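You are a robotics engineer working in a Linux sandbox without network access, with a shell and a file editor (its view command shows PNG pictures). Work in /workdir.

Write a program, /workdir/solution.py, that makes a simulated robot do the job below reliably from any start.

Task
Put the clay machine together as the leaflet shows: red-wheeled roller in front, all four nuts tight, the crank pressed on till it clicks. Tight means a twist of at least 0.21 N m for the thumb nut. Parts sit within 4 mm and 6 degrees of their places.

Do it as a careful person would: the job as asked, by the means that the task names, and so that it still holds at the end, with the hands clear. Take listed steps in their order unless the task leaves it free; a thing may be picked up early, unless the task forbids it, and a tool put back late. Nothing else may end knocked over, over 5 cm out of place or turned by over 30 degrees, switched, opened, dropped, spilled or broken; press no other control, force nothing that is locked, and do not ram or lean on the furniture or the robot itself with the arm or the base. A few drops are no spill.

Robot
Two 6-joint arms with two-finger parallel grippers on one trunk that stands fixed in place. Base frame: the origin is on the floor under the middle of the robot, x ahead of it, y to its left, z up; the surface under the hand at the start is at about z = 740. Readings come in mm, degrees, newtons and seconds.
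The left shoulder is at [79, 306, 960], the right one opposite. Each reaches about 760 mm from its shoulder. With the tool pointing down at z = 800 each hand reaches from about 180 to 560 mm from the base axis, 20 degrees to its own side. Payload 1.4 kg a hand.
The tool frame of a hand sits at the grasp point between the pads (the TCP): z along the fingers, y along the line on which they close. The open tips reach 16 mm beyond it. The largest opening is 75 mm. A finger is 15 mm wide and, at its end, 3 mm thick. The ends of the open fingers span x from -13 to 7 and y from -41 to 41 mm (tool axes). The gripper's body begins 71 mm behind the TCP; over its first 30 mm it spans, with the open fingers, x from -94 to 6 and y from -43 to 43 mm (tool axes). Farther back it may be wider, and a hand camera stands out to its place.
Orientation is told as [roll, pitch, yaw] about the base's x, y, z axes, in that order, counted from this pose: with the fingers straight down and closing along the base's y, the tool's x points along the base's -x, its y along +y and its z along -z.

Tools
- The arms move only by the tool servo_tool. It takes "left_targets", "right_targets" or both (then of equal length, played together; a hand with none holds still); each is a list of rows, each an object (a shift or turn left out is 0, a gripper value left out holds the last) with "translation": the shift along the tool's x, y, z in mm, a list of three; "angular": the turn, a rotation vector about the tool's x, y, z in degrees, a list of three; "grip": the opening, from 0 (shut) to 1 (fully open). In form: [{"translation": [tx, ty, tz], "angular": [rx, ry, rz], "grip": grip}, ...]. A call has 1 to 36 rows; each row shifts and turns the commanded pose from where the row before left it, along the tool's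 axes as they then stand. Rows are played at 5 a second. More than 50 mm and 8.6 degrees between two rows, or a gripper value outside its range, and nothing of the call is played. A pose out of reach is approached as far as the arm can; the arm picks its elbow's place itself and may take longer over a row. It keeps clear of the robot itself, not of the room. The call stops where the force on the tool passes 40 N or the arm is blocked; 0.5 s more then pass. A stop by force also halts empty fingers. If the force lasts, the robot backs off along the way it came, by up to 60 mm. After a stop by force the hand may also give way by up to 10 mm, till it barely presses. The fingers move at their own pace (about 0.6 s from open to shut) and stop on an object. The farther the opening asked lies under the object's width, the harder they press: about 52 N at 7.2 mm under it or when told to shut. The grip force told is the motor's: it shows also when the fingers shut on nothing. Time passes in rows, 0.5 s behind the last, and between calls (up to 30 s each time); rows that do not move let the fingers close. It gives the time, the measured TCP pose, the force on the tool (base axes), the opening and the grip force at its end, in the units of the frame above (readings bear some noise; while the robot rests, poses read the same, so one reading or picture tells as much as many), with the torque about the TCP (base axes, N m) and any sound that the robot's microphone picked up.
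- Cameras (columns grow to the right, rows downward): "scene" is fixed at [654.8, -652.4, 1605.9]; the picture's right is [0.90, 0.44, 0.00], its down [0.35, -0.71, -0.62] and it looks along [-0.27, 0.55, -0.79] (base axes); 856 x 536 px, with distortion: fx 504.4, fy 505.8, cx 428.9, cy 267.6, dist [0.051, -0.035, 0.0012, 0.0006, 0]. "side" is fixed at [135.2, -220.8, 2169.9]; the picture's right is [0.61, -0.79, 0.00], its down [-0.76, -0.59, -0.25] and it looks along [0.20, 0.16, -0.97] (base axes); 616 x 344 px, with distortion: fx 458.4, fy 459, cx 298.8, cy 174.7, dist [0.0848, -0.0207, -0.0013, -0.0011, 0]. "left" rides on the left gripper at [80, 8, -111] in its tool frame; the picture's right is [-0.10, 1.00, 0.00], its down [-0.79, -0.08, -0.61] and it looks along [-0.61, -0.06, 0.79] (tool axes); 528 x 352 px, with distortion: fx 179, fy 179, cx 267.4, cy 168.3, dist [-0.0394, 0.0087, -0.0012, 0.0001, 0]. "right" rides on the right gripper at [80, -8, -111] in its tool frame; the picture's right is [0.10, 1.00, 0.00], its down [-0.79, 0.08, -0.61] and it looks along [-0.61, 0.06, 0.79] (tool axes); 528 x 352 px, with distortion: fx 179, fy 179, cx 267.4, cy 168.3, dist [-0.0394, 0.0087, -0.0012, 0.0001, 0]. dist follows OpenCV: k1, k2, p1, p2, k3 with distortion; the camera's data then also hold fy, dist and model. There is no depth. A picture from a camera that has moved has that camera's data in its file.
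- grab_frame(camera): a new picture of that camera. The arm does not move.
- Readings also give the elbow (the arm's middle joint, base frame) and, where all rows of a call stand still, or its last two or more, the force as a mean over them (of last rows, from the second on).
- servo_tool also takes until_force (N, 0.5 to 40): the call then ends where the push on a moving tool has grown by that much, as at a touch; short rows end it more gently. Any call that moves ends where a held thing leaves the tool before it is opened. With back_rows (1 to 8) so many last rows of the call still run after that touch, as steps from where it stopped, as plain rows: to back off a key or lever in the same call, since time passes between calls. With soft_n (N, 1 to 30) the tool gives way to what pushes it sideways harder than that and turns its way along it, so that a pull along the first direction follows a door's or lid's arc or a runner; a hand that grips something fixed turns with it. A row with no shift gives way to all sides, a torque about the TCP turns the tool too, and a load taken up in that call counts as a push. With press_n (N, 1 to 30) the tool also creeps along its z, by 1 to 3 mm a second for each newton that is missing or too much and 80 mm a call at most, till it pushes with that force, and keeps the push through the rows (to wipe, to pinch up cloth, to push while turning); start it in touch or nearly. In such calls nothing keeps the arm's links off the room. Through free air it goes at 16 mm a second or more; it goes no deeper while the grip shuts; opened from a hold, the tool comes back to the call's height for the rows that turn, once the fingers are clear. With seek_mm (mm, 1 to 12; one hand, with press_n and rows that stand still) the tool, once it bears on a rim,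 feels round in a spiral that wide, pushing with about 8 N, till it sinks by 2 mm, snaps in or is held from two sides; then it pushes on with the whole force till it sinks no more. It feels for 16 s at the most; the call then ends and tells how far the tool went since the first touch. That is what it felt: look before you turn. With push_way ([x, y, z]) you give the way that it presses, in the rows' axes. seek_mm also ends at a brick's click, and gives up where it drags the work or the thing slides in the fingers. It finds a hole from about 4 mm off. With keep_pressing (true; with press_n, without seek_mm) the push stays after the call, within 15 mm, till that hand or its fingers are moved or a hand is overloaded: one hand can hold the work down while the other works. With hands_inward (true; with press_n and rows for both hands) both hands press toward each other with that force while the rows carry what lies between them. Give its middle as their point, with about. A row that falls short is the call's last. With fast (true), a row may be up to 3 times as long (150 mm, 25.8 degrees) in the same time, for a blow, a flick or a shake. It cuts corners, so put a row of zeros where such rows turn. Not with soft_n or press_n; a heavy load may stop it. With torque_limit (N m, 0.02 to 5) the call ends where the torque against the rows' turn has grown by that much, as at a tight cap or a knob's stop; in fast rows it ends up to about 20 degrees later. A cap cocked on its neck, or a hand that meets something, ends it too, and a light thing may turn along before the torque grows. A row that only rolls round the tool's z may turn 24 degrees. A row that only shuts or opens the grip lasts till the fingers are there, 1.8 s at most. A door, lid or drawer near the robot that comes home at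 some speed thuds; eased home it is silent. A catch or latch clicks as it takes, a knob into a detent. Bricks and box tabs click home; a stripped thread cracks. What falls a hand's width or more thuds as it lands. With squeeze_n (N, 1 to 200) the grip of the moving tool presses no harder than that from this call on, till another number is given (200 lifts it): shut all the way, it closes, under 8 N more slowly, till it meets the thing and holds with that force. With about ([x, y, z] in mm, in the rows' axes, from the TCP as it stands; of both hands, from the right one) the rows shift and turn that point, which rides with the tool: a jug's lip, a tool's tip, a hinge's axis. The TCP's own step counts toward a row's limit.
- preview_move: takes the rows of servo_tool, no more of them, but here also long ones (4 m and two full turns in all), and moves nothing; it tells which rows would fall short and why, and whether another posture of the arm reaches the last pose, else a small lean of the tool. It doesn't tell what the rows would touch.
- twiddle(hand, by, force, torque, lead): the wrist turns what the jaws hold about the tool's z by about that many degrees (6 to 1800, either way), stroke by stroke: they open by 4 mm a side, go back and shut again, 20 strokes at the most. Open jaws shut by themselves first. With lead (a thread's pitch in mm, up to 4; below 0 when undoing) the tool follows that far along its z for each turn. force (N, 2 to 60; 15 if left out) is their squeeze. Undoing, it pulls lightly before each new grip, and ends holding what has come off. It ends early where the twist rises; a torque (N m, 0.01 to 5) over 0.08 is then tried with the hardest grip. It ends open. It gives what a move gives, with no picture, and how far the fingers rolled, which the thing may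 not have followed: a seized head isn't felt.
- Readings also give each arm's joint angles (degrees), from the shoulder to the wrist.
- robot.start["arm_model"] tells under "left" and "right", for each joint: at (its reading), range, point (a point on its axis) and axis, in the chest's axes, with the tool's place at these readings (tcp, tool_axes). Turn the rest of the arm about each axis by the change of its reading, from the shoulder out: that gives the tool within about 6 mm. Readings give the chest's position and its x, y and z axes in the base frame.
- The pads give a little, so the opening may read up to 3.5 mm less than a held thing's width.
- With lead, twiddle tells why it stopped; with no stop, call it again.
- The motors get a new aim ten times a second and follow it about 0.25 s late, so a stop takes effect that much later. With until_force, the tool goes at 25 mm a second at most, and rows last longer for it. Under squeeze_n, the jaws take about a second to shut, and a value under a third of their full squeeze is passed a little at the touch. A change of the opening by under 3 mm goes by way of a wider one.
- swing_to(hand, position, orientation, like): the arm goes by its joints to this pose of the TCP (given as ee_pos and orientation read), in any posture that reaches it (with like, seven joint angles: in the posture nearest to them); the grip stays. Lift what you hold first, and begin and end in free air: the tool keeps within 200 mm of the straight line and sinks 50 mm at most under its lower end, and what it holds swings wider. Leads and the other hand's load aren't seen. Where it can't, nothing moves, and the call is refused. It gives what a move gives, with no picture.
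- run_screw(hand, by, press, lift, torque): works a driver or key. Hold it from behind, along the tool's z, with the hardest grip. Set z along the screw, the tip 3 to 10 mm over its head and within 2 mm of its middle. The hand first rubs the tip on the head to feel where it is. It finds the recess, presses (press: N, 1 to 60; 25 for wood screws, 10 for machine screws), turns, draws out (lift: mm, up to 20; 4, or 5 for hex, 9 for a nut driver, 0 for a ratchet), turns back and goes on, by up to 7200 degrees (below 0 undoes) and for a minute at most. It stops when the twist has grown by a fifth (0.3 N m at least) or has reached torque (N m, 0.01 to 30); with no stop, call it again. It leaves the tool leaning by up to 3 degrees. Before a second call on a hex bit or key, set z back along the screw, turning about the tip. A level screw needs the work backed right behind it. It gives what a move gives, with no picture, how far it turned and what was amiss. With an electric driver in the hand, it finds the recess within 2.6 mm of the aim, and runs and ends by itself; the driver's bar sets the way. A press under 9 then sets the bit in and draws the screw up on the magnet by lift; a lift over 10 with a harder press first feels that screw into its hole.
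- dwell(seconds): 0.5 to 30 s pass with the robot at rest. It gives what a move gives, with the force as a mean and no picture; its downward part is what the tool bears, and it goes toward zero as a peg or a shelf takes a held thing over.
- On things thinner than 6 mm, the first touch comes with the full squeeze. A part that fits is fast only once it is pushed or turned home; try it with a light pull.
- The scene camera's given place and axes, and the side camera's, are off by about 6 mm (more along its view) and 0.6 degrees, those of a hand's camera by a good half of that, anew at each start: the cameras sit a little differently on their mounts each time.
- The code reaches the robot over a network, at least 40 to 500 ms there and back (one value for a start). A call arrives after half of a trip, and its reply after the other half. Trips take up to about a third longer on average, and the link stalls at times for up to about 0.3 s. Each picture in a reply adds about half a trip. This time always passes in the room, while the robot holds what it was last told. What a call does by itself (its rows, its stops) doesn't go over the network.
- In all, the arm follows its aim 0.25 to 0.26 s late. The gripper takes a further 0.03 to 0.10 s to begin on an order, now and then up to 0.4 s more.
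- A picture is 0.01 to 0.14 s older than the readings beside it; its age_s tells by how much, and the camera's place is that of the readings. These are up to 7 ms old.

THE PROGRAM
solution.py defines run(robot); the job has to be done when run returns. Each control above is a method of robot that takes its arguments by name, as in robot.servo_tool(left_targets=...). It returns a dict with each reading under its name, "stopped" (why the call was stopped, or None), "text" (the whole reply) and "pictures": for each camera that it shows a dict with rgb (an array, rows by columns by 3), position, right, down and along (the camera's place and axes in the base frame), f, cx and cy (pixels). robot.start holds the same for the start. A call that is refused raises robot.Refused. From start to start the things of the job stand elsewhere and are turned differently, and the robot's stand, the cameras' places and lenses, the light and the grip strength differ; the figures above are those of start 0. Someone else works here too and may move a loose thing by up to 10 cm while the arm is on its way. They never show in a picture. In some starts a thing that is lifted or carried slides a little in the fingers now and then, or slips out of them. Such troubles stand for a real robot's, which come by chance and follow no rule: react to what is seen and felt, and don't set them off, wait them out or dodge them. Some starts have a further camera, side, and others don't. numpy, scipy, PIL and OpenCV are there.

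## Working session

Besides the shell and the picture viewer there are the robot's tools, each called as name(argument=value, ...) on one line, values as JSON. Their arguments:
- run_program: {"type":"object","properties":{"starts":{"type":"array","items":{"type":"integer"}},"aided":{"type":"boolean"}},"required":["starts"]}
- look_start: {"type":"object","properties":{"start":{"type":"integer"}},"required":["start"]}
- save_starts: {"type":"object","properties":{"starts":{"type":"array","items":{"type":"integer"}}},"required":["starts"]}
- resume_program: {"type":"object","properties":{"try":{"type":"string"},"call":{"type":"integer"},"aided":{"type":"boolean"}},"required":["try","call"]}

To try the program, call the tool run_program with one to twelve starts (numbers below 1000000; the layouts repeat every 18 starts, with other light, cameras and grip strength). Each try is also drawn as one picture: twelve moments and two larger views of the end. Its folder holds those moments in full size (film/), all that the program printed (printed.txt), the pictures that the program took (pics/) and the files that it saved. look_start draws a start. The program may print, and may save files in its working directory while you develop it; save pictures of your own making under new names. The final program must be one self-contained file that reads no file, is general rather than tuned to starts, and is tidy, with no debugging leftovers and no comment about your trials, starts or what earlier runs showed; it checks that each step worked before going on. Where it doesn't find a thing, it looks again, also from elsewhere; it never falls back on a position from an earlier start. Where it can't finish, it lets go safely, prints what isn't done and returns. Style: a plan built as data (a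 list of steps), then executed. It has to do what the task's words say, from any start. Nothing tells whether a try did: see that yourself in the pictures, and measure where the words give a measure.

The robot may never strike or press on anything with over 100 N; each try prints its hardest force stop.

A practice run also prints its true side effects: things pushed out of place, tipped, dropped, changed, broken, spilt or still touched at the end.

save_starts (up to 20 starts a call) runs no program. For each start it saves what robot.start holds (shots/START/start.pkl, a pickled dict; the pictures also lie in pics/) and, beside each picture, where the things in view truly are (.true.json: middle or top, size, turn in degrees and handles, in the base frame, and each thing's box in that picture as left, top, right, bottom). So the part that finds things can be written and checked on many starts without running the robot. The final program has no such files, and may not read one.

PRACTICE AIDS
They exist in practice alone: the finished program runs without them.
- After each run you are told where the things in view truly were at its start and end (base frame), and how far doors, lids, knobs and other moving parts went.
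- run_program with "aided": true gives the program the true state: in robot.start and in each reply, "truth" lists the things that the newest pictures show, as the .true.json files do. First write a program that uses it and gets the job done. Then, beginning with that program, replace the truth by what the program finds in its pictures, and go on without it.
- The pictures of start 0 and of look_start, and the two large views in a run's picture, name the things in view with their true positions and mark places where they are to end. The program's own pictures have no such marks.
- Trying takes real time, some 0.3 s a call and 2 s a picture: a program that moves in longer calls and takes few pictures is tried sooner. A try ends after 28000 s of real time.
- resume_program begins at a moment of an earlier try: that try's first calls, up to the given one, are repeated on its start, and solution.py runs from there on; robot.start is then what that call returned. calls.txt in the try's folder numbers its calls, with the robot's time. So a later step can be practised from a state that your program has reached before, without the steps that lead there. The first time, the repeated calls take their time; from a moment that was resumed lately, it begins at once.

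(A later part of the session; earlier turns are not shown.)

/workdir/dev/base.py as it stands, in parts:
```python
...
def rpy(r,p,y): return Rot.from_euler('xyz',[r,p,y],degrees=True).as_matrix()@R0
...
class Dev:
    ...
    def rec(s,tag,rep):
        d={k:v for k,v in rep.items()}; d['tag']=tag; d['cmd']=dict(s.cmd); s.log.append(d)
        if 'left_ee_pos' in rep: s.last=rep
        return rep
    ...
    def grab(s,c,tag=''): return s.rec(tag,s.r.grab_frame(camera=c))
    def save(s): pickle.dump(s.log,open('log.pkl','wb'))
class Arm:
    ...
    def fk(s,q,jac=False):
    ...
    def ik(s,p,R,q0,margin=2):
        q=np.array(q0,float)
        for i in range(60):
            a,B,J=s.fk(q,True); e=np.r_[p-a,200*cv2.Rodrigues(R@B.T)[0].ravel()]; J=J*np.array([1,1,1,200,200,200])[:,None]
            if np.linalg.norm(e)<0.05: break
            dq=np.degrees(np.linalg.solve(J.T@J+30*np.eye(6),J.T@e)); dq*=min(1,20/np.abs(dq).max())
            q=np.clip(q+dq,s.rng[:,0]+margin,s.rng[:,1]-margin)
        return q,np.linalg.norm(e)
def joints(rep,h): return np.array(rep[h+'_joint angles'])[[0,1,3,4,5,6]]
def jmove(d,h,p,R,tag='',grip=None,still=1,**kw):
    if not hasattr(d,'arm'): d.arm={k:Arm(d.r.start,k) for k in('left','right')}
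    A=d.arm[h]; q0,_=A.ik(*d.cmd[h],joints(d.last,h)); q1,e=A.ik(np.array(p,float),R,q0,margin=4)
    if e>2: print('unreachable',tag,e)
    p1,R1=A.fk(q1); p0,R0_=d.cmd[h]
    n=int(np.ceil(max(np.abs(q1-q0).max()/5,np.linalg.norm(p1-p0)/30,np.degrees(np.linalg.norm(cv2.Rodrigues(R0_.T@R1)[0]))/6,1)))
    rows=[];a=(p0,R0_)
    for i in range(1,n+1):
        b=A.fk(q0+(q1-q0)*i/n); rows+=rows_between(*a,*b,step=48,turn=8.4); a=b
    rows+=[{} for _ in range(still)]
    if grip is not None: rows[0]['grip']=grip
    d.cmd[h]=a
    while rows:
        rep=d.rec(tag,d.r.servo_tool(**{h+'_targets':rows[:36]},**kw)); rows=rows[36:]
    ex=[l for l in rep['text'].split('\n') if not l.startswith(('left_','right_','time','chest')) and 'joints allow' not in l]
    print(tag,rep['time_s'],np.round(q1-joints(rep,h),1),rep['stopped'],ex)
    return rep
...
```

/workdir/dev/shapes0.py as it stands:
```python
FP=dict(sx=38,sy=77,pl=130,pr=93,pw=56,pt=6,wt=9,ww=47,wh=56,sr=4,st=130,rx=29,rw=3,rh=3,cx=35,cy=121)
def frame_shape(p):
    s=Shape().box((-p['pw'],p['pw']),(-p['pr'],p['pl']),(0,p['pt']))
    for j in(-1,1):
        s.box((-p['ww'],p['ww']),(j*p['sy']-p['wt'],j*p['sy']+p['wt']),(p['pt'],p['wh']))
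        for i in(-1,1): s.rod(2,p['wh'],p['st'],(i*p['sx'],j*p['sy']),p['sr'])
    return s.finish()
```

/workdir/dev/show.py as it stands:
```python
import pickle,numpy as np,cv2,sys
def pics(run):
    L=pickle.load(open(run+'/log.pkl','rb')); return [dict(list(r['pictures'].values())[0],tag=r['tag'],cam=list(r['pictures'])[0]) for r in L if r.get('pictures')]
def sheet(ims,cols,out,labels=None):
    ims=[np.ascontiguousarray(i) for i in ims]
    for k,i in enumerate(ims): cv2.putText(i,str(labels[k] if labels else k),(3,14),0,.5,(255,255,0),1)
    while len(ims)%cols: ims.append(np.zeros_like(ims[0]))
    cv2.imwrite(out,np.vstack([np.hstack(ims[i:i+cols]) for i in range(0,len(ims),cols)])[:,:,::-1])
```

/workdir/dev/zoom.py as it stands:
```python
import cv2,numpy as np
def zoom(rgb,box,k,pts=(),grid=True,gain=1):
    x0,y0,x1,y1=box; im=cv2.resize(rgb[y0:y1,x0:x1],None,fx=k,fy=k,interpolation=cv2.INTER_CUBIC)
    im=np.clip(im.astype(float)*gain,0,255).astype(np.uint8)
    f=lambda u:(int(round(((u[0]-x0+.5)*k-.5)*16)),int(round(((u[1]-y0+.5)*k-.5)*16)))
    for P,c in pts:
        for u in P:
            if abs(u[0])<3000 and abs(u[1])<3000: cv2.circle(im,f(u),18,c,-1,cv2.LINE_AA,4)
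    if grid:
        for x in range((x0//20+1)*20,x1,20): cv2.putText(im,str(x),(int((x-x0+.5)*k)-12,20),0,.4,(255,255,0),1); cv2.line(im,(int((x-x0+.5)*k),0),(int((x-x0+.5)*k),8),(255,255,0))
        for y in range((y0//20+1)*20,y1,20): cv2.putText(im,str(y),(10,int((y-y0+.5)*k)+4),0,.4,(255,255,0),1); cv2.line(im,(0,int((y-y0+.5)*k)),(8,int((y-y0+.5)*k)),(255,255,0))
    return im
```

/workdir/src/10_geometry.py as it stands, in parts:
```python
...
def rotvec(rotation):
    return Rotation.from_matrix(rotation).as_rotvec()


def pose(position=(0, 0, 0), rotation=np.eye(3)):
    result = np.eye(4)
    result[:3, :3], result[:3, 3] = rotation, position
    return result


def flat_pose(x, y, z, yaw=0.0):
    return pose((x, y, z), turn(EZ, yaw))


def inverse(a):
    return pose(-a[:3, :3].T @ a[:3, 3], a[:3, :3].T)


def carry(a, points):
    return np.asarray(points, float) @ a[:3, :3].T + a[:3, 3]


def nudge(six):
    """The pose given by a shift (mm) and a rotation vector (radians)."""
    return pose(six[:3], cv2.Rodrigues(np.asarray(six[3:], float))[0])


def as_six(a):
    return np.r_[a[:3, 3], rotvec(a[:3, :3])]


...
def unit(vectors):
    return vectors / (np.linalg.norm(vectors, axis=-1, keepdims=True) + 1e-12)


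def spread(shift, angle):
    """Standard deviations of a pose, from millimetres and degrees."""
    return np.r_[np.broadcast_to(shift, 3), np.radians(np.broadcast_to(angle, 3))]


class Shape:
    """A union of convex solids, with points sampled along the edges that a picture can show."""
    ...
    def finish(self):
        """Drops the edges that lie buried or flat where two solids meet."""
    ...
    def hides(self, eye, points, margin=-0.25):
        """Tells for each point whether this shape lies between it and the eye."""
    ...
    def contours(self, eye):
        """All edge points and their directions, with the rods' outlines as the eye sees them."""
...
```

View /workdir/v/a.png

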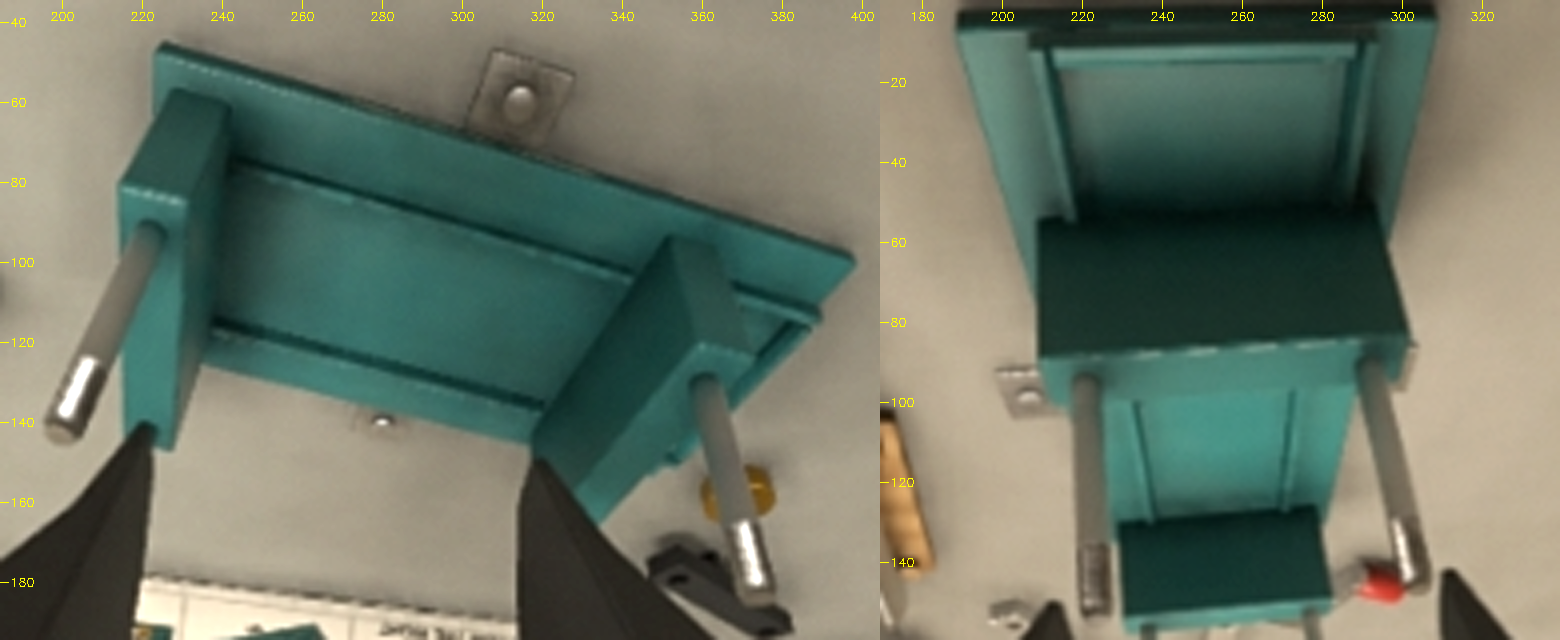

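```bash
cd /workdir; cat > src/30_view.py <<'E'
# ---------------------------------------------------------------- pictures and edge fitting

class View:
    """One picture with its lens, prepared for measuring edges."""

    def __init__(self, picture):
        self.rgb = picture["rgb"]
        self.size = np.array(self.rgb.shape[1::-1])
        self.focal = np.array([picture["f"], picture.get("fy", picture["f"])])
        self.centre = np.array([picture["cx"], picture["cy"]])
        self.lens = np.array(picture.get("dist", np.zeros(5)), float)
        axes = np.array([picture["right"], picture["down"], picture["along"]], float).T
        self.camera = pose(picture["position"], Rotation.from_matrix(axes).as_matrix())
        smooth = cv2.GaussianBlur(self.rgb.astype(np.float32), (0, 0), 0.6)
        mixing = np.array([[0.33, 0.34, 0.33], [0.7, -0.7, 0], [0.35, 0.35, -0.7]], np.float32)
        self.channels = smooth @ mixing.T
        self.brightness = cv2.GaussianBlur(self.channels[..., 0], (0, 0), 3)
        self.free = np.ones(self.rgb.shape[:2], np.uint8)

    def project(self, points):
        """Pixels of points that are given in the camera's axes."""
        x, y = np.moveaxis(np.clip(points[..., :2] / np.maximum(points[..., 2:], 1), -2.2, 2.2), -1, 0)
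        k1, k2, p1, p2 = self.lens[:4]
        r2 = x * x + y * y
        near = np.minimum(r2, 4.0 if self.focal[0] < 250 else 1.3)
        radial = 1 + k1 * near + k2 * near * near
        bent = np.stack([x * radial + 2 * p1 * x * y + p2 * (r2 + 2 * x * x),
                         y * radial + p1 * (r2 + 2 * y * y) + 2 * p2 * x * y], -1)
        return bent * self.focal + self.centre

    def rays(self, pixels):
        """Directions, in the camera's axes, of the given pixels."""
        matrix = np.array([[self.focal[0], 0, self.centre[0]], [0, self.focal[1], self.centre[1]], [0, 0, 1]])
        flat = cv2.undistortPoints(np.array(pixels, float).reshape(-1, 1, 2), matrix, self.lens).reshape(-1, 2)
        return np.c_[flat, np.ones(len(flat))]

    def sample(self, image, pixels, how=cv2.INTER_LINEAR):
        grid = np.asarray(pixels, np.float32).reshape(len(pixels), -1, 2)
        values = cv2.remap(image, grid[..., 0], grid[..., 1], how, borderMode=cv2.BORDER_REPLICATE)
        return values.reshape(np.shape(pixels)[:-1] + image.shape[2:])

    def shows(self, points):
        pixels = self.project(points)
        inside = (points[:, 2] > 15) & (pixels > 2).all(1) & (pixels < self.size - 3).all(1)
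        return inside & (self.sample(self.free, pixels, cv2.INTER_NEAREST) > 0)

    def visible_edges(self, shape, place, others=()):
        """Edge points and directions of a shape at a place (camera axes) that nothing covers."""
        eye = inverse(place)[:3, 3]
        points, tangents = shape.contours(eye)
        seen = carry(place, points)
        keep = self.shows(seen) & ~shape.hides(eye, points)
        for other, other_place in others:
            back = inverse(other_place)
            keep[keep] = ~other.hides(back[:3, 3], carry(back, seen[keep]), 0.3)
        return points[keep], tangents[keep]

    def normals(self, seen, directions):
        along = unit(self.project(seen + 0.2 * directions) - self.project(seen))
        return np.c_[-along[:, 1], along[:, 0]]

    def edge_peaks(self, pixels, normals, reach):
        """Offsets and strengths of the edges met along each normal, up to reach pixels away."""
        steps = np.arange(-reach - 1, reach + 1.01, 0.5)
        line = pixels[:, None] + steps[None, :, None] * normals[:, None]
        along = (normals[:, ::-1] * [1, -1])[:, None]
        profile = sum(self.sample(self.channels, line + k * along, cv2.INTER_CUBIC) for k in (-1.2, 0, 1.2)) / 3
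        slope = np.linalg.norm(profile[:, 2:] - profile[:, :-2], axis=2)
        before, here, after = slope[:, :-2], slope[:, 1:-1], slope[:, 2:]
        offsets = steps[2:-2] + 0.25 * (after - before) / np.maximum(2 * here - before - after, 1e-6)
        contrast = here / (self.sample(self.brightness, line[:, 2:-2]) + 25)
        peak = (here > before) & (here >= after) & (contrast > 0.014)
        return np.where(peak, offsets, 0), np.where(peak, contrast / (contrast + 0.04), 0)


class Fit:
    """A shape's place in the camera's axes, with its covariance and how well the edges agree."""

    def __init__(self, place, covariance=np.eye(6) * 1e6, score=0.0, count=0):
        self.place, self.covariance, self.score, self.count = place, covariance, score, count


def match_edges(view, points, tangents, place, reach):
    """Measures the picture's edges near the given ones, and how these move with the pose."""
    seen = carry(place, points)
    pixels = view.project(seen)
    normals = view.normals(seen, tangents @ place[:3, :3].T)
    slope = np.stack([((view.project(seen + 0.1 * axis) - pixels) * normals).sum(1) for axis in place[:3, :3].T], 1)
    jacobian = 10 * np.c_[slope, np.cross(points, slope)]
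    return (jacobian, *view.edge_peaks(pixels, normals, reach))


def best_peaks(offsets, strengths, predicted, width):
    misses = offsets - predicted[:, None]
    weights = strengths / (1 + (misses / width) ** 2) ** 2
    rows, pick = np.arange(len(offsets)), weights.argmax(1)
    return offsets[rows, pick], weights[rows, pick]


def fit_shape(view, shape, guess, sigma, others=(), start=None, widths=(3.0, 1.8, 1.0, 0.7)):
    """Moves a shape from its guessed place until its edges lie on the picture's.

    sigma is how far the guess may be off: six deviations in the shape's axes, or a covariance.
    """
    prior = np.linalg.inv(np.diag(sigma ** 2) if np.ndim(sigma) == 1 else sigma)
    place = guess if start is None else start
    for width in widths:
        points, tangents = view.visible_edges(shape, place, others)
        if len(points) < 12:
            return Fit(guess)
        jacobian, offsets, strengths = match_edges(view, points, tangents, place, np.ceil(2 * width + 1))
        drift, step = as_six(inverse(guess) @ place), np.zeros(6)
        trust = 1 / (0.6 + 0.5 * width) ** 2
        for _ in range(6):
            found, weights = best_peaks(offsets, strengths, jacobian @ step, width)
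            information = trust * (jacobian.T * weights) @ jacobian + prior
            step = np.linalg.solve(information, trust * jacobian.T @ (weights * found) - prior @ drift)
        place = place @ nudge(step)
    score = best_peaks(offsets, strengths, jacobian @ step, 1.2)[1].mean()
    return Fit(place, np.linalg.inv(information), score, len(points))
E
cat > dev/env.py <<'E'
import sys,glob,pickle,json,os,time
sys.path.insert(0,'/workdir/dev')
for _f in sorted(glob.glob('/workdir/src/*.py')): exec(compile(open(_f).read(),_f,'exec'))
from show import pics,sheet
from zoom import zoom
np.set_printoptions(precision=2,suppress=True,linewidth=200)
def overlay(v,items,box=None,k=3,gain=1.2,size=None):
    pts=[];cols=[(255,0,255),(255,255,0),(0,255,0),(0,255,255),(255,80,0)]
    for i,(s,T) in enumerate(items):
        P,_=v.visible_edges(s,T,[o for j,o in enumerate(items) if j!=i]); 
        if len(P): pts.append((v.project(carry(T,P)),cols[i%5]))
    if box is None:
        A=np.vstack([p for p,_ in pts]) if pts else np.array([[264,100.]]); c=(A.min(0)+A.max(0))/2; w,h=size or (np.ptp(A,axis=0)+30).astype(int)
        x0=int(np.clip(c[0]-w/2,0,v.size[0]-w));y0=int(np.clip(c[1]-h/2,0,v.size[1]-h)); box=(x0,y0,x0+w,y0+h)
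    return zoom(v.rgb,box,k,pts,grid=False,gain=gain)
def bundle(build,p,free,views,places,sig,widths=(2,1.5,1,1,.7,.7),verbose=True):
    p=dict(p); places=list(places); n=len(free); G=list(places)
    for w in widths:
        s=build(p); alt=[]
        for k in free:
            a=build({**p,k:p[k]+.01}); a.points=np.array([x[0] for x in a.samples])[s.kept]; a.tangents=s.tangents; alt.append(a)
        data=[]
        for v,T in zip(views,places):
            eye=inverse(T)[:3,3]; P,D=s.contours(eye); keep=v.shows(carry(T,P))&~s.hides(eye,P)
            J,o,st=match_edges(v,P[keep],D[keep],T,np.ceil(2*w+1))
            Js=np.stack([((a.contours(eye)[0]-P)[keep]*J[:,:3]).sum(1)*100 for a in alt],1); data.append((Js,J,o,st))
        x=np.zeros(n+6*len(views))
        for it in range(6):
            H=np.diag(np.r_[np.ones(n)*.05,np.tile(1/sig**2,len(views))]); b=-H@np.r_[np.zeros(n),np.concatenate([as_six(inverse(g)@T) for g,T in zip(G,places)])]; sc=[]
            for i,(Js,J,o,st) in enumerate(data):
                ix=np.r_[np.arange(n),n+6*i+np.arange(6)]; A=np.c_[Js,J]; f,wt=best_peaks(o,st,A@x[ix],w)
                H[np.ix_(ix,ix)]+=(A.T*wt)@A; b[ix]+=A.T@(wt*f); sc.append(wt.mean())
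            x=np.linalg.solve(H,b)
        for k,d in zip(free,x): p[k]+=d
        places=[T@nudge(x[n+6*i:n+6*i+6]) for i,T in enumerate(places)]
    if verbose: print({k:(round(float(p[k]),2),round(float(e),2)) for k,e in zip(free,np.sqrt(np.diag(np.linalg.inv(H))))},np.array(sc))
    return p,places
E
cat > dev/f1.py <<'E'
exec(open('/workdir/dev/env.py').read()); exec(open('dev/shapes0.py').read())
from scipy.optimize import least_squares
P=pics('runs/006_start16'); V=[View(p) for p in P]
obs={0:[('-pw,-pr,pt',224,48),('-pw,pl,pt',398.5,100.5),('-ww,-sy-wt,wh',214.5,81),('-ww,-sy+wt,wh',230.5,85),('-ww,-sy-wt,pt',227.5,57),('-ww,-sy+wt,pt',241.5,60.5),('-ww,sy-wt,wh',359.5,120.5),('-ww,sy+wt,wh',372.5,123),('-ww,sy-wt,pt',351,93.5),('ww,-sy+wt,wh',227.5,147),('-sx,-sy,st',200.5,142),('-sx,sy,st',374,184),('-sx,-sy,wh',222,92),('-sx,sy,wh',361,129.5)],
13:[('-pw,pl,pt',189,7),('pw,pl,pt',308.5,5),('-ww,sy+wt,wh',209.5,89.5),('ww,sy+wt,wh',303,84.5),('-ww,sy+wt,pt',208.5,54),('-ww,-sy+wt,wh',230.5,153.5),('ww,-sy+wt,wh',282,149),('-sx,sy,st',223.5,151.5),('sx,sy,st',303.5,145)]}
free=['sx','pl','pr','pw','wt','ww','wh','st']
F=flat_pose(508,-25,740,0)
def res(x):
    p={**FP,**dict(zip(free,x))}; r=[]
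    for k,(i,o) in enumerate(obs.items()):
        T=inverse(V[i].camera)@F@nudge(x[8+6*k:14+6*k])
        r+=list((V[i].project(carry(T,[eval(e,p) for e,_,_ in o]))-[a[1:] for a in o]).ravel())
    return r
s=least_squares(res,np.r_[[FP[k] for k in free],np.zeros(12)]); print(dict(zip(free,s.x.round(1))),np.std(s.fun),s.x[8:11],np.degrees(s.x[11:14]),s.x[14:17],np.degrees(s.x[17:]))
E
python3 dev/f1.py
```

```text
{'sx': np.float64(38.2), 'pl': np.float64(130.1), 'pr': np.float64(89.5), 'pw': np.float64(55.8), 'wt': np.float64(7.8), 'ww': np.float64(48.5), 'wh': np.float64(58.2), 'st': np.float64(127.5)} 0.5398562045033591 [15.84 42.26 14.72] [ 5.13 -5.47 -6.58] [ -8.1   20.26 -11.4 ] [1.76 3.56 2.91]
```

```bash
cd /workdir; cat > /tmp/ins.py <<'E'
import re
s=open('/workdir/src/30_view.py').read()
s=s.replace('''        self.free = np.ones(self.rgb.shape[:2], np.uint8)
''','''        self.free = np.ones(self.rgb.shape[:2], np.uint8)
        self.maps = {}
''')
s=s.replace('''

class Fit:''','''
    def edge_maps(self, blur):
        """For eight directions, how near each pixel lies to an edge that runs that way."""
        if blur not in self.maps:
            gx, gy = (cv2.Sobel(self.channels, cv2.CV_32F, *order, scale=0.125) for order in ((1, 0), (0, 1)))
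            xx, xy, yy = (gx * gx).sum(2), (gx * gy).sum(2), (gy * gy).sum(2)
            angle, slope = 0.5 * np.arctan2(2 * xy, xx - yy), np.sqrt(xx + yy)
            rows, columns = np.indices(slope.shape, np.float32)
            ahead, behind = (cv2.remap(slope, columns + k * np.cos(angle), rows + k * np.sin(angle), cv2.INTER_LINEAR)
                             for k in (1, -1))
            contrast = np.maximum(slope / (self.brightness + 25) - 0.012, 0)
            strength = contrast / (contrast + 0.03) * (slope >= np.maximum(ahead, behind))
            layers = [cv2.GaussianBlur(strength * np.cos(angle - k * np.pi / 8) ** 16, (0, 0), blur) for k in range(8)]
            layers = np.minimum(np.array(layers) * 2.5 * blur, 1)
            self.maps[blur] = (layers - 0.6 * layers.mean(0)) * self.free
        return self.maps[blur]

    def edge_score(self, pixels, normals, blur):
        """The mean support that sets of edge pixels (last but one axis) find in the picture."""
        ways = np.rint(np.arctan2(normals[..., 1], normals[..., 0]) * 8 / np.pi).astype(int) % 8
        spots = np.rint(pixels).astype(int)
        inside = ((spots >= 0) & (spots < self.size)).all(-1)
        spots = np.clip(spots, 0, self.size - 1)
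        return (self.edge_maps(blur)[ways, spots[..., 1], spots[..., 0]] * inside).mean(-1)


class Fit:''')
s+='''

def thin_out(count, most):
    return np.linspace(0, count - 1, min(count, most)).astype(int)


def sweep(view, shape, guess, reach, roll, others=(), keep=4):
    """The most promising places that turning the camera by up to reach and roll degrees gives a shape."""
    points, tangents = view.visible_edges(shape, guess, others)
    if len(points) < 12:
        return []
    some = thin_out(len(points), 90)
    seen, directions = carry(guess, points[some]), tangents[some] @ guess[:3, :3].T
    sight = unit(seen.mean(0))
    across = unit(np.cross(sight, EY))
    pitch = np.degrees(2.2 / view.focal[0])
    pans = np.arange(-np.ceil(reach / pitch), np.ceil(reach / pitch) + 1) * pitch
    rolls = np.arange(-np.ceil(roll / 3), np.ceil(roll / 3) + 1) * 3
    grid = np.stack(np.meshgrid(pans, pans, rolls), -1).reshape(-1, 3)
    turns = Rotation.from_rotvec(grid @ [across, np.cross(sight, across), sight], degrees=True).as_matrix()
    scores = view.edge_score(view.project(seen @ turns.transpose(0, 2, 1)), view.normals(seen, directions), 2.0)
    places = []
    while len(places) < keep and scores.max() > 0:
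        best = scores.argmax()
        places.append(pose(rotation=turns[best]) @ guess)
        scores[np.linalg.norm((grid - grid[best]) / [pitch, pitch, 4], axis=1) < 2.1] = 0
    return places
'''
open('/workdir/src/30_view.py','w').write(s)
E
python3 /tmp/ins.py
cat > dev/shapes0.py <<'E'
FP=dict(sx=38,sy=77,pl=130,pr=90,pw=56,pt=6,wt=8,ww=48,wh=58,sr=4,st=128,rx=29.5,rw=3,rh=9,cx=35,cy=121,ch=9)
def frame_shape(p):
    s=Shape().box((-p['pw'],p['pw']),(-p['pr'],p['pl']),(0,p['pt']))
    for j in(-1,1):
        s.box((-p['ww'],p['ww']),(j*p['sy']-p['wt'],j*p['sy']+p['wt']),(p['pt'],p['wh']))
        for i in(-1,1): s.rod(2,p['wh'],p['st'],(i*p['sx'],j*p['sy']),p['sr'])
        s.box((j*p['rx'],j*(p['rx']+p['rw'])),(-p['sy']+p['wt'],p['sy']-p['wt']),(p['pt'],p['rh']))
        s.box((j*p['cx'],j*(p['cx']+p['rw'])),(p['sy']+p['wt'],p['cy']+p['rw']),(p['pt'],p['ch']))
    s.box((-p['cx'],p['cx']),(p['cy'],p['cy']+p['rw']),(p['pt'],p['ch']))
    return s.finish()
def crude_mask(v):
    if v.focal[0]<250:
        m=np.zeros_like(v.free); m[120:]=(v.channels[120:,:,0]<62)&(np.abs(v.channels[120:,:,1])<7); m[230:,100:420]=1
        m=cv2.morphologyEx(m,cv2.MORPH_OPEN,np.ones((3,3),np.uint8)); v.free=1-cv2.dilate(m,np.ones((7,7),np.uint8))
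    return v
E
cat > dev/f2.py <<'E'
exec(open('/workdir/dev/env.py').read()); exec(open('dev/shapes0.py').read())
P=pics('runs/006_start16'); V=[crude_mask(View(P[i])) for i in(0,1,2,13)]
S=frame_shape(FP); F=flat_pose(508,-5,740,0); T=[]
for v in V:
    best=None
    for yaw in(-15,0):
      for dz in(-15,0,15):
        g=inverse(v.camera)@flat_pose(508,-5,740+dz,yaw)
        for st in sweep(v,S,g,14,6):
            f=fit_shape(v,S,g,spread(40,10),start=st,widths=(5,3,3,2,1,.7))
            if best is None or f.score>best.score: best=f
    W=v.camera@best.place; print(best.score,best.count,W[:3,3],np.degrees(rotvec(W[:3,:3]))); T.append(best.place)
free=[k for k in FP if k not in('sy','rw')]
p,T=bundle(frame_shape,FP,free,V,T,spread(40,10))
S=frame_shape(p)
sheet([overlay(v,[(S,t)],size=(230,200),k=3) for v,t in zip(V,T)],2,'v/a.png')
E
time python3 dev/f2.py
```

```text
0.5644199039691509 1153 [523.22  17.37 754.23] [ 5.13 -5.27 -6.67]
0.598756962374784 1123 [527.3    7.45 754.  ] [ 2.43 -4.23 -6.86]
0.5314533643626344 907 [508.88   0.25 745.02] [ 2.92 -1.67 -6.51]
0.5299259840147171 1223 [499.44  -3.11 730.5 ] [1.73 3.84 2.92]Traceback (most recent call last):
  File "/workdir/dev/f2.py", line 14, in <module>
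    p,T=bundle(frame_shape,FP,free,V,T,spread(40,10))
        ~~~~~~^^^^^^^^^^^^^^^^^^^^^^^^^^^^^^^^^^^^^^^
  File "<string>", line 26, in bundle
ValueError: operands could not be broadcast together with shapes (2122,3) (2114,3) 

real	0m19.112s
user	0m18.746s
sys	0m0.528s
```

View /workdir/v/a.png

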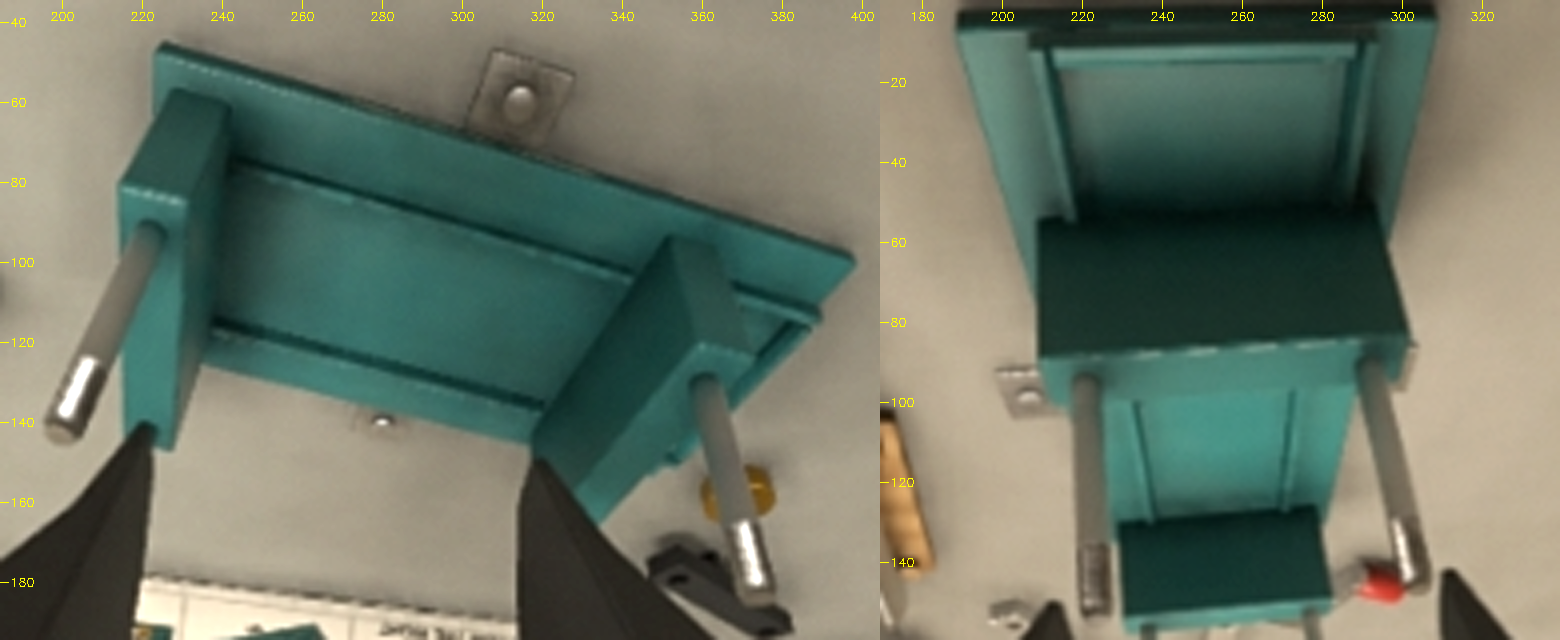

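```bash
cd /workdir; sed -i 's/p\[k\]+.01}/p[k]+1e-6}/; s/\.sum(1)\*100 for a in alt/.sum(1)*1e6 for a in alt/' dev/env.py; time python3 dev/f2.py
```

```text
0.5644199039691509 1153 [523.22  17.37 754.23] [ 5.13 -5.27 -6.67]
0.598756962374784 1123 [527.3    7.45 754.  ] [ 2.43 -4.23 -6.86]
0.5314533643626344 907 [508.88   0.25 745.02] [ 2.92 -1.67 -6.51]
0.5299259840147171 1223 [499.44  -3.11 730.5 ] [1.73 3.84 2.92]
{'sx': (38.04, 0.09), 'pl': (130.04, 0.27), 'pr': (91.15, 0.17), 'pw': (56.09, 0.11), 'pt': (7.37, 0.29), 'wt': (8.6, 0.07), 'ww': (48.51, 0.13), 'wh': (59.51, 0.33), 'sr': (3.97, 0.05), 'st': (128.49, 0.43), 'rx': (28.44, 0.07), 'rh': (8.25, 0.34), 'cx': (34.44, 0.16), 'cy': (122.66, 0.24), 'ch': (9.65, 0.43)} [0.52 0.57 0.56 0.56]
real	0m22.122s
user	0m21.854s
sys	0m0.440s
```

View /workdir/v/a.png

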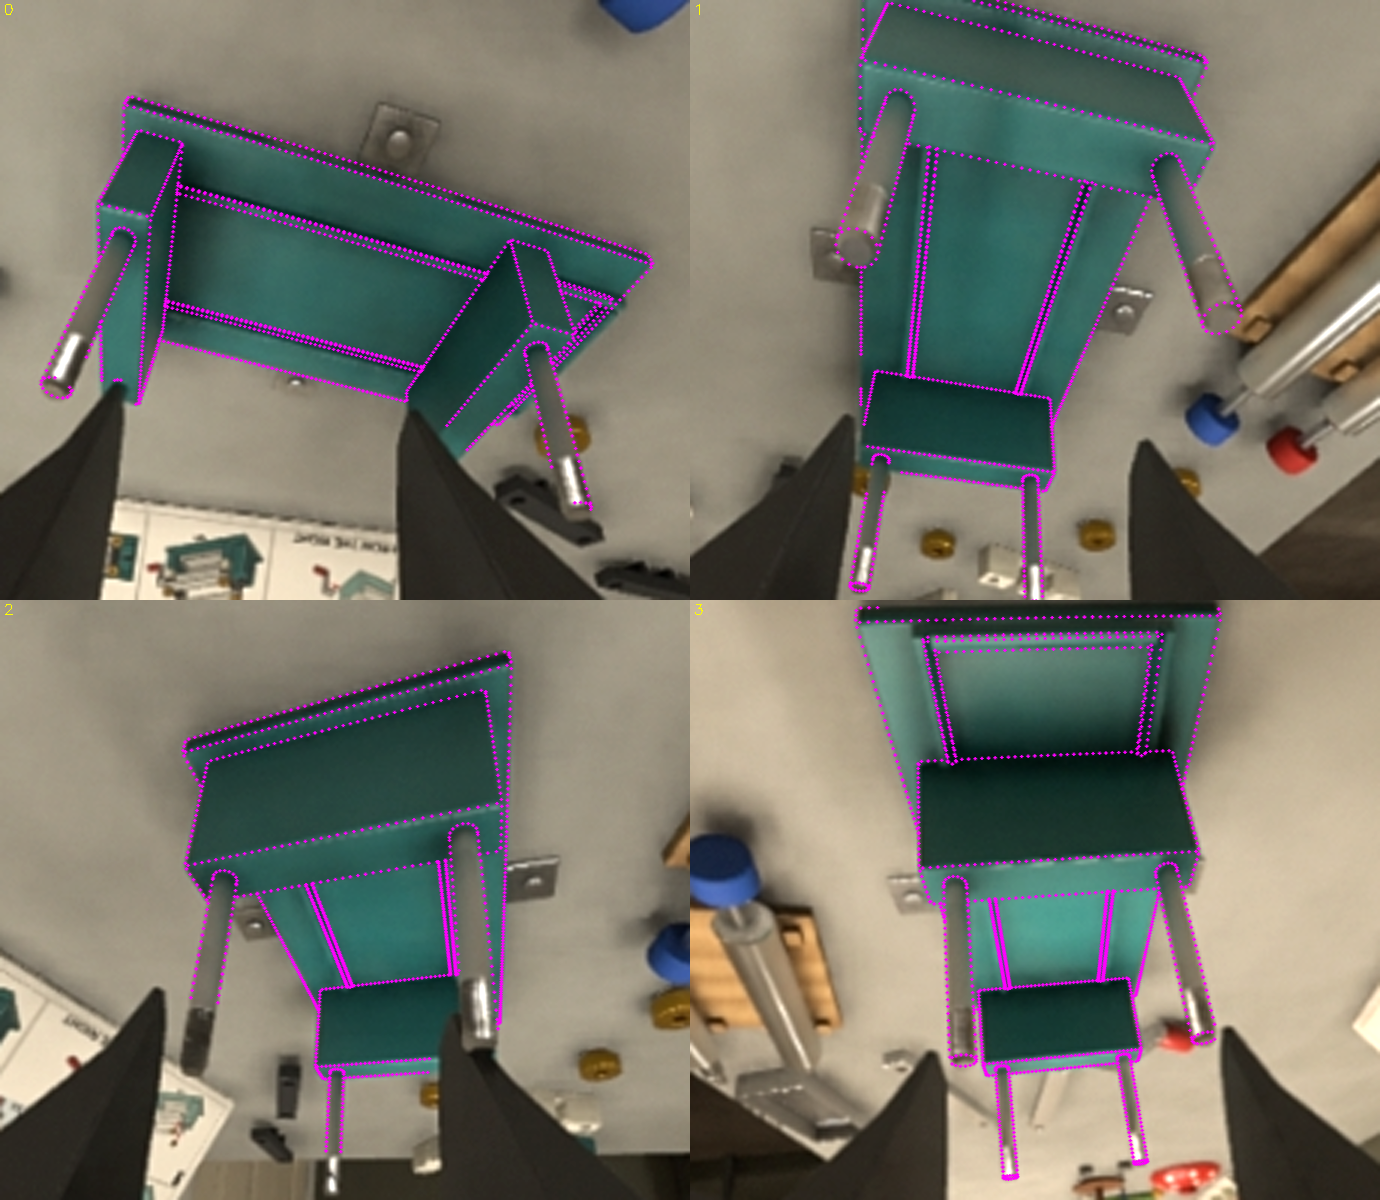

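```bash
cd /workdir; cat > dev/e5.py <<'E'
def run(robot):
    d=Dev(robot); rng=np.random.default_rng(1)
    d.arm={k:Arm(robot.start,k) for k in('left','right')}
    C=np.array([508,-5,770.])
    try:
        for h,s in(('right',-1),('left',1)):
            jmove(d,h,[380,330*s,900],rpy(0,-25,0),'pre')
            for g in(1,.66,.33,0):
                d.rec('grip',robot.servo_tool(**{h+'_targets':[{'grip':g},{},{},{}]})); d.grab(h,'finger')
            jmove(d,h,[380,250*s,980],rpy(0,-10,0),'pre',grip=1)
            L=[]
            while len(L)<24:
                yaw=rng.uniform(-60,110)*-s; R=Rot.from_euler('z',yaw,degrees=True).as_matrix()@rpy(rng.uniform(-25,25),rng.uniform(-40,10),0)
                off=rng.uniform(8,30); side=rng.uniform(-.4,.4)
                cam=C-rng.uniform(220,330)*(R@np.array([-np.sin(np.radians(off)),side,np.cos(np.radians(off))])); p=cam-R@np.array([80,0,-111])
                if p[2]<915 or cam[2]<925 or p[0]>580 or cam[0]>600: continue
                q,e=d.arm[h].ik(p,R,joints(d.last,h),margin=6)
                if e<1 and q[2]>20: L.append((q[5],p,R))
            L.sort(key=lambda a:a[0])
            for i,(_,p,R) in enumerate(L):
                jmove(d,h,p,R,'cal'); d.grab(h,'cal')
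                if i in(6,16):
                    q,_=d.arm[h].ik(p,R,joints(d.last,h))
                    for sg in(1,-1):
                        jmove(d,h,*d.arm[h].fk(q+sg*np.array([4,4,-4,4,5,6])),'away'); jmove(d,h,p,R,'cal'); d.grab(h,'rep')
            jmove(d,h,[300,400*s,1000],rpy(0,0,0),'back')
    finally: d.save()
E
sed -i "s/    print(tag,rep\['time_s'\],np.round(q1-joints(rep,h),1),rep\['stopped'\],ex)/    if ex or rep['stopped']: print(tag,rep['time_s'],np.round(q1-joints(rep,h),1),rep['stopped'],ex)/" dev/base.py
cat dev/base.py dev/e5.py > solution.py
```

```text
(no output)
```

run_program(starts=[16,34])

```text
start 16: the program ran to its end; ended at 174 s after 142 calls; force stops 0; side effects: none; picture: runs/007_start16/film.png
truly, at the start (base frame, mm): crumb pan middle [295.0, -232.0, 750.0], turned -85.0 degrees; bearing block middle [508.0, 368.0, 754.0], turned 144.0 degrees; roller keeper middle [622.0, 191.0, 752.0], turned -20.0 degrees; tie bar middle [412.0, -242.0, 746.0], turned 106.0 degrees; bearing block middle [421.0, 257.0, 754.0], turned -111.0 degrees; roller keeper middle [688.0, 333.0, 752.0], turned -1.0 degrees; tie bar middle [500.0, -272.0, 746.0], turned 81.0 degrees; drive roller middle [296.0, -41.0, 760.0], turned -13.0 degrees; idle roller middle [357.0, -44.0, 760.0], turned -13.0 degrees; drive cover middle [393.0, 382.0, 791.0], turned 53.0 degrees; crank middle [578.0, -194.0, 750.0], turned -8.0 degrees; thumb nut middle [387.0, 187.0, 748.0], turned -62.0 degrees; thumb nut middle [357.0, 115.0, 748.0], turned 4.0 degrees; thumb nut middle [504.0, 228.0, 748.0], turned 23.0 degrees; thumb nut middle [559.0, 152.0, 748.0], turned -59.0 degrees; roller rest middle [327.0, -44.0, 747.0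], turned -103.0 degrees
truly, at the end (base frame, mm): crumb pan middle [295.0, -232.0, 750.0], turned -85.0 degrees; bearing block middle [508.0, 368.0, 754.0], turned 144.0 degrees; roller keeper middle [622.0, 191.0, 752.0], turned -20.0 degrees; tie bar middle [412.0, -242.0, 746.0], turned 106.0 degrees; bearing block middle [421.0, 257.0, 754.0], turned -111.0 degrees; roller keeper middle [688.0, 333.0, 752.0], turned -1.0 degrees; tie bar middle [500.0, -272.0, 746.0], turned 81.0 degrees; drive roller middle [296.0, -41.0, 760.0], turned -13.0 degrees; idle roller middle [357.0, -44.0, 760.0], turned -13.0 degrees; drive cover middle [393.0, 382.0, 791.0], turned 53.0 degrees; crank middle [578.0, -194.0, 750.0], turned -8.0 degrees; thumb nut middle [387.0, 187.0, 748.0], turned -62.0 degrees; thumb nut middle [357.0, 115.0, 748.0], turned 4.0 degrees; thumb nut middle [504.0, 228.0, 748.0], turned 23.0 degrees; thumb nut middle [559.0, 152.0, 748.0], turned -59.0 degrees; stepping stone middle [550.0, -585.0, 747.0], turned -90.0 degrees

start 34: the program ran to its end; ended at 175 s after 142 calls; force stops 0; side effects: none; picture: runs/007_start34/film.png
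truly, at the start (base frame, mm): crumb pan middle [295.0, -232.0, 750.0], turned -85.0 degrees; bearing block middle [508.0, 368.0, 754.0], turned 144.0 degrees; roller keeper middle [622.0, 191.0, 752.0], turned -20.0 degrees; tie bar middle [412.0, -242.0, 746.0], turned 106.0 degrees; bearing block middle [421.0, 257.0, 754.0], turned -111.0 degrees; roller keeper middle [688.0, 333.0, 752.0], turned -1.0 degrees; tie bar middle [500.0, -272.0, 746.0], turned 81.0 degrees; drive roller middle [296.0, -41.0, 760.0], turned -13.0 degrees; idle roller middle [357.0, -44.0, 760.0], turned -13.0 degrees; drive cover middle [393.0, 382.0, 791.0], turned 53.0 degrees; crank middle [578.0, -194.0, 750.0], turned -8.0 degrees; thumb nut middle [387.0, 187.0, 748.0], turned -62.0 degrees; thumb nut middle [357.0, 115.0, 748.0], turned 4.0 degrees; thumb nut middle [504.0, 228.0, 748.0], turned 23.0 degrees; thumb nut middle [559.0, 152.0, 748.0], turned -59.0 degrees; roller rest middle [327.0, -44.0, 747.0], turned -103.0 degrees
truly, at the end (base frame, mm): crumb pan middle [295.0, -232.0, 750.0], turned -85.0 degrees; bearing block middle [508.0, 368.0, 754.0], turned 144.0 degrees; roller keeper middle [622.0, 191.0, 752.0], turned -20.0 degrees; tie bar middle [412.0, -242.0, 746.0], turned 106.0 degrees; bearing block middle [421.0, 257.0, 754.0], turned -111.0 degrees; roller keeper middle [688.0, 333.0, 752.0], turned -1.0 degrees; tie bar middle [500.0, -272.0, 746.0], turned 81.0 degrees; drive roller middle [296.0, -41.0, 760.0], turned -13.0 degrees; idle roller middle [357.0, -44.0, 760.0], turned -13.0 degrees; drive cover middle [393.0, 382.0, 791.0], turned 53.0 degrees; crank middle [578.0, -194.0, 750.0], turned -8.0 degrees; thumb nut middle [387.0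, 187.0, 748.0], turned -62.0 degrees; thumb nut middle [357.0, 115.0, 748.0], turned 4.0 degrees; thumb nut middle [504.0, 228.0, 748.0], turned 23.0 degrees; thumb nut middle [559.0, 152.0, 748.0], turned -59.0 degrees; stepping stone middle [550.0, -585.0, 747.0], turned -90.0 degrees
```

```bash
cd /workdir; python3 -c "
exec(open('dev/env.py').read())
P=[p for p in pics('runs/007_start16') if p['tag']=='finger']
Q=[p for p in pics('runs/007_start34') if p['tag']=='finger']
sheet([zoom(p['rgb'],(100,120,430,300),2,gain=1.6) for p in (P[0],P[2],P[3],P[4],P[7],Q[7])],3,'v/a.png')
"
```

```text
(no output)
```

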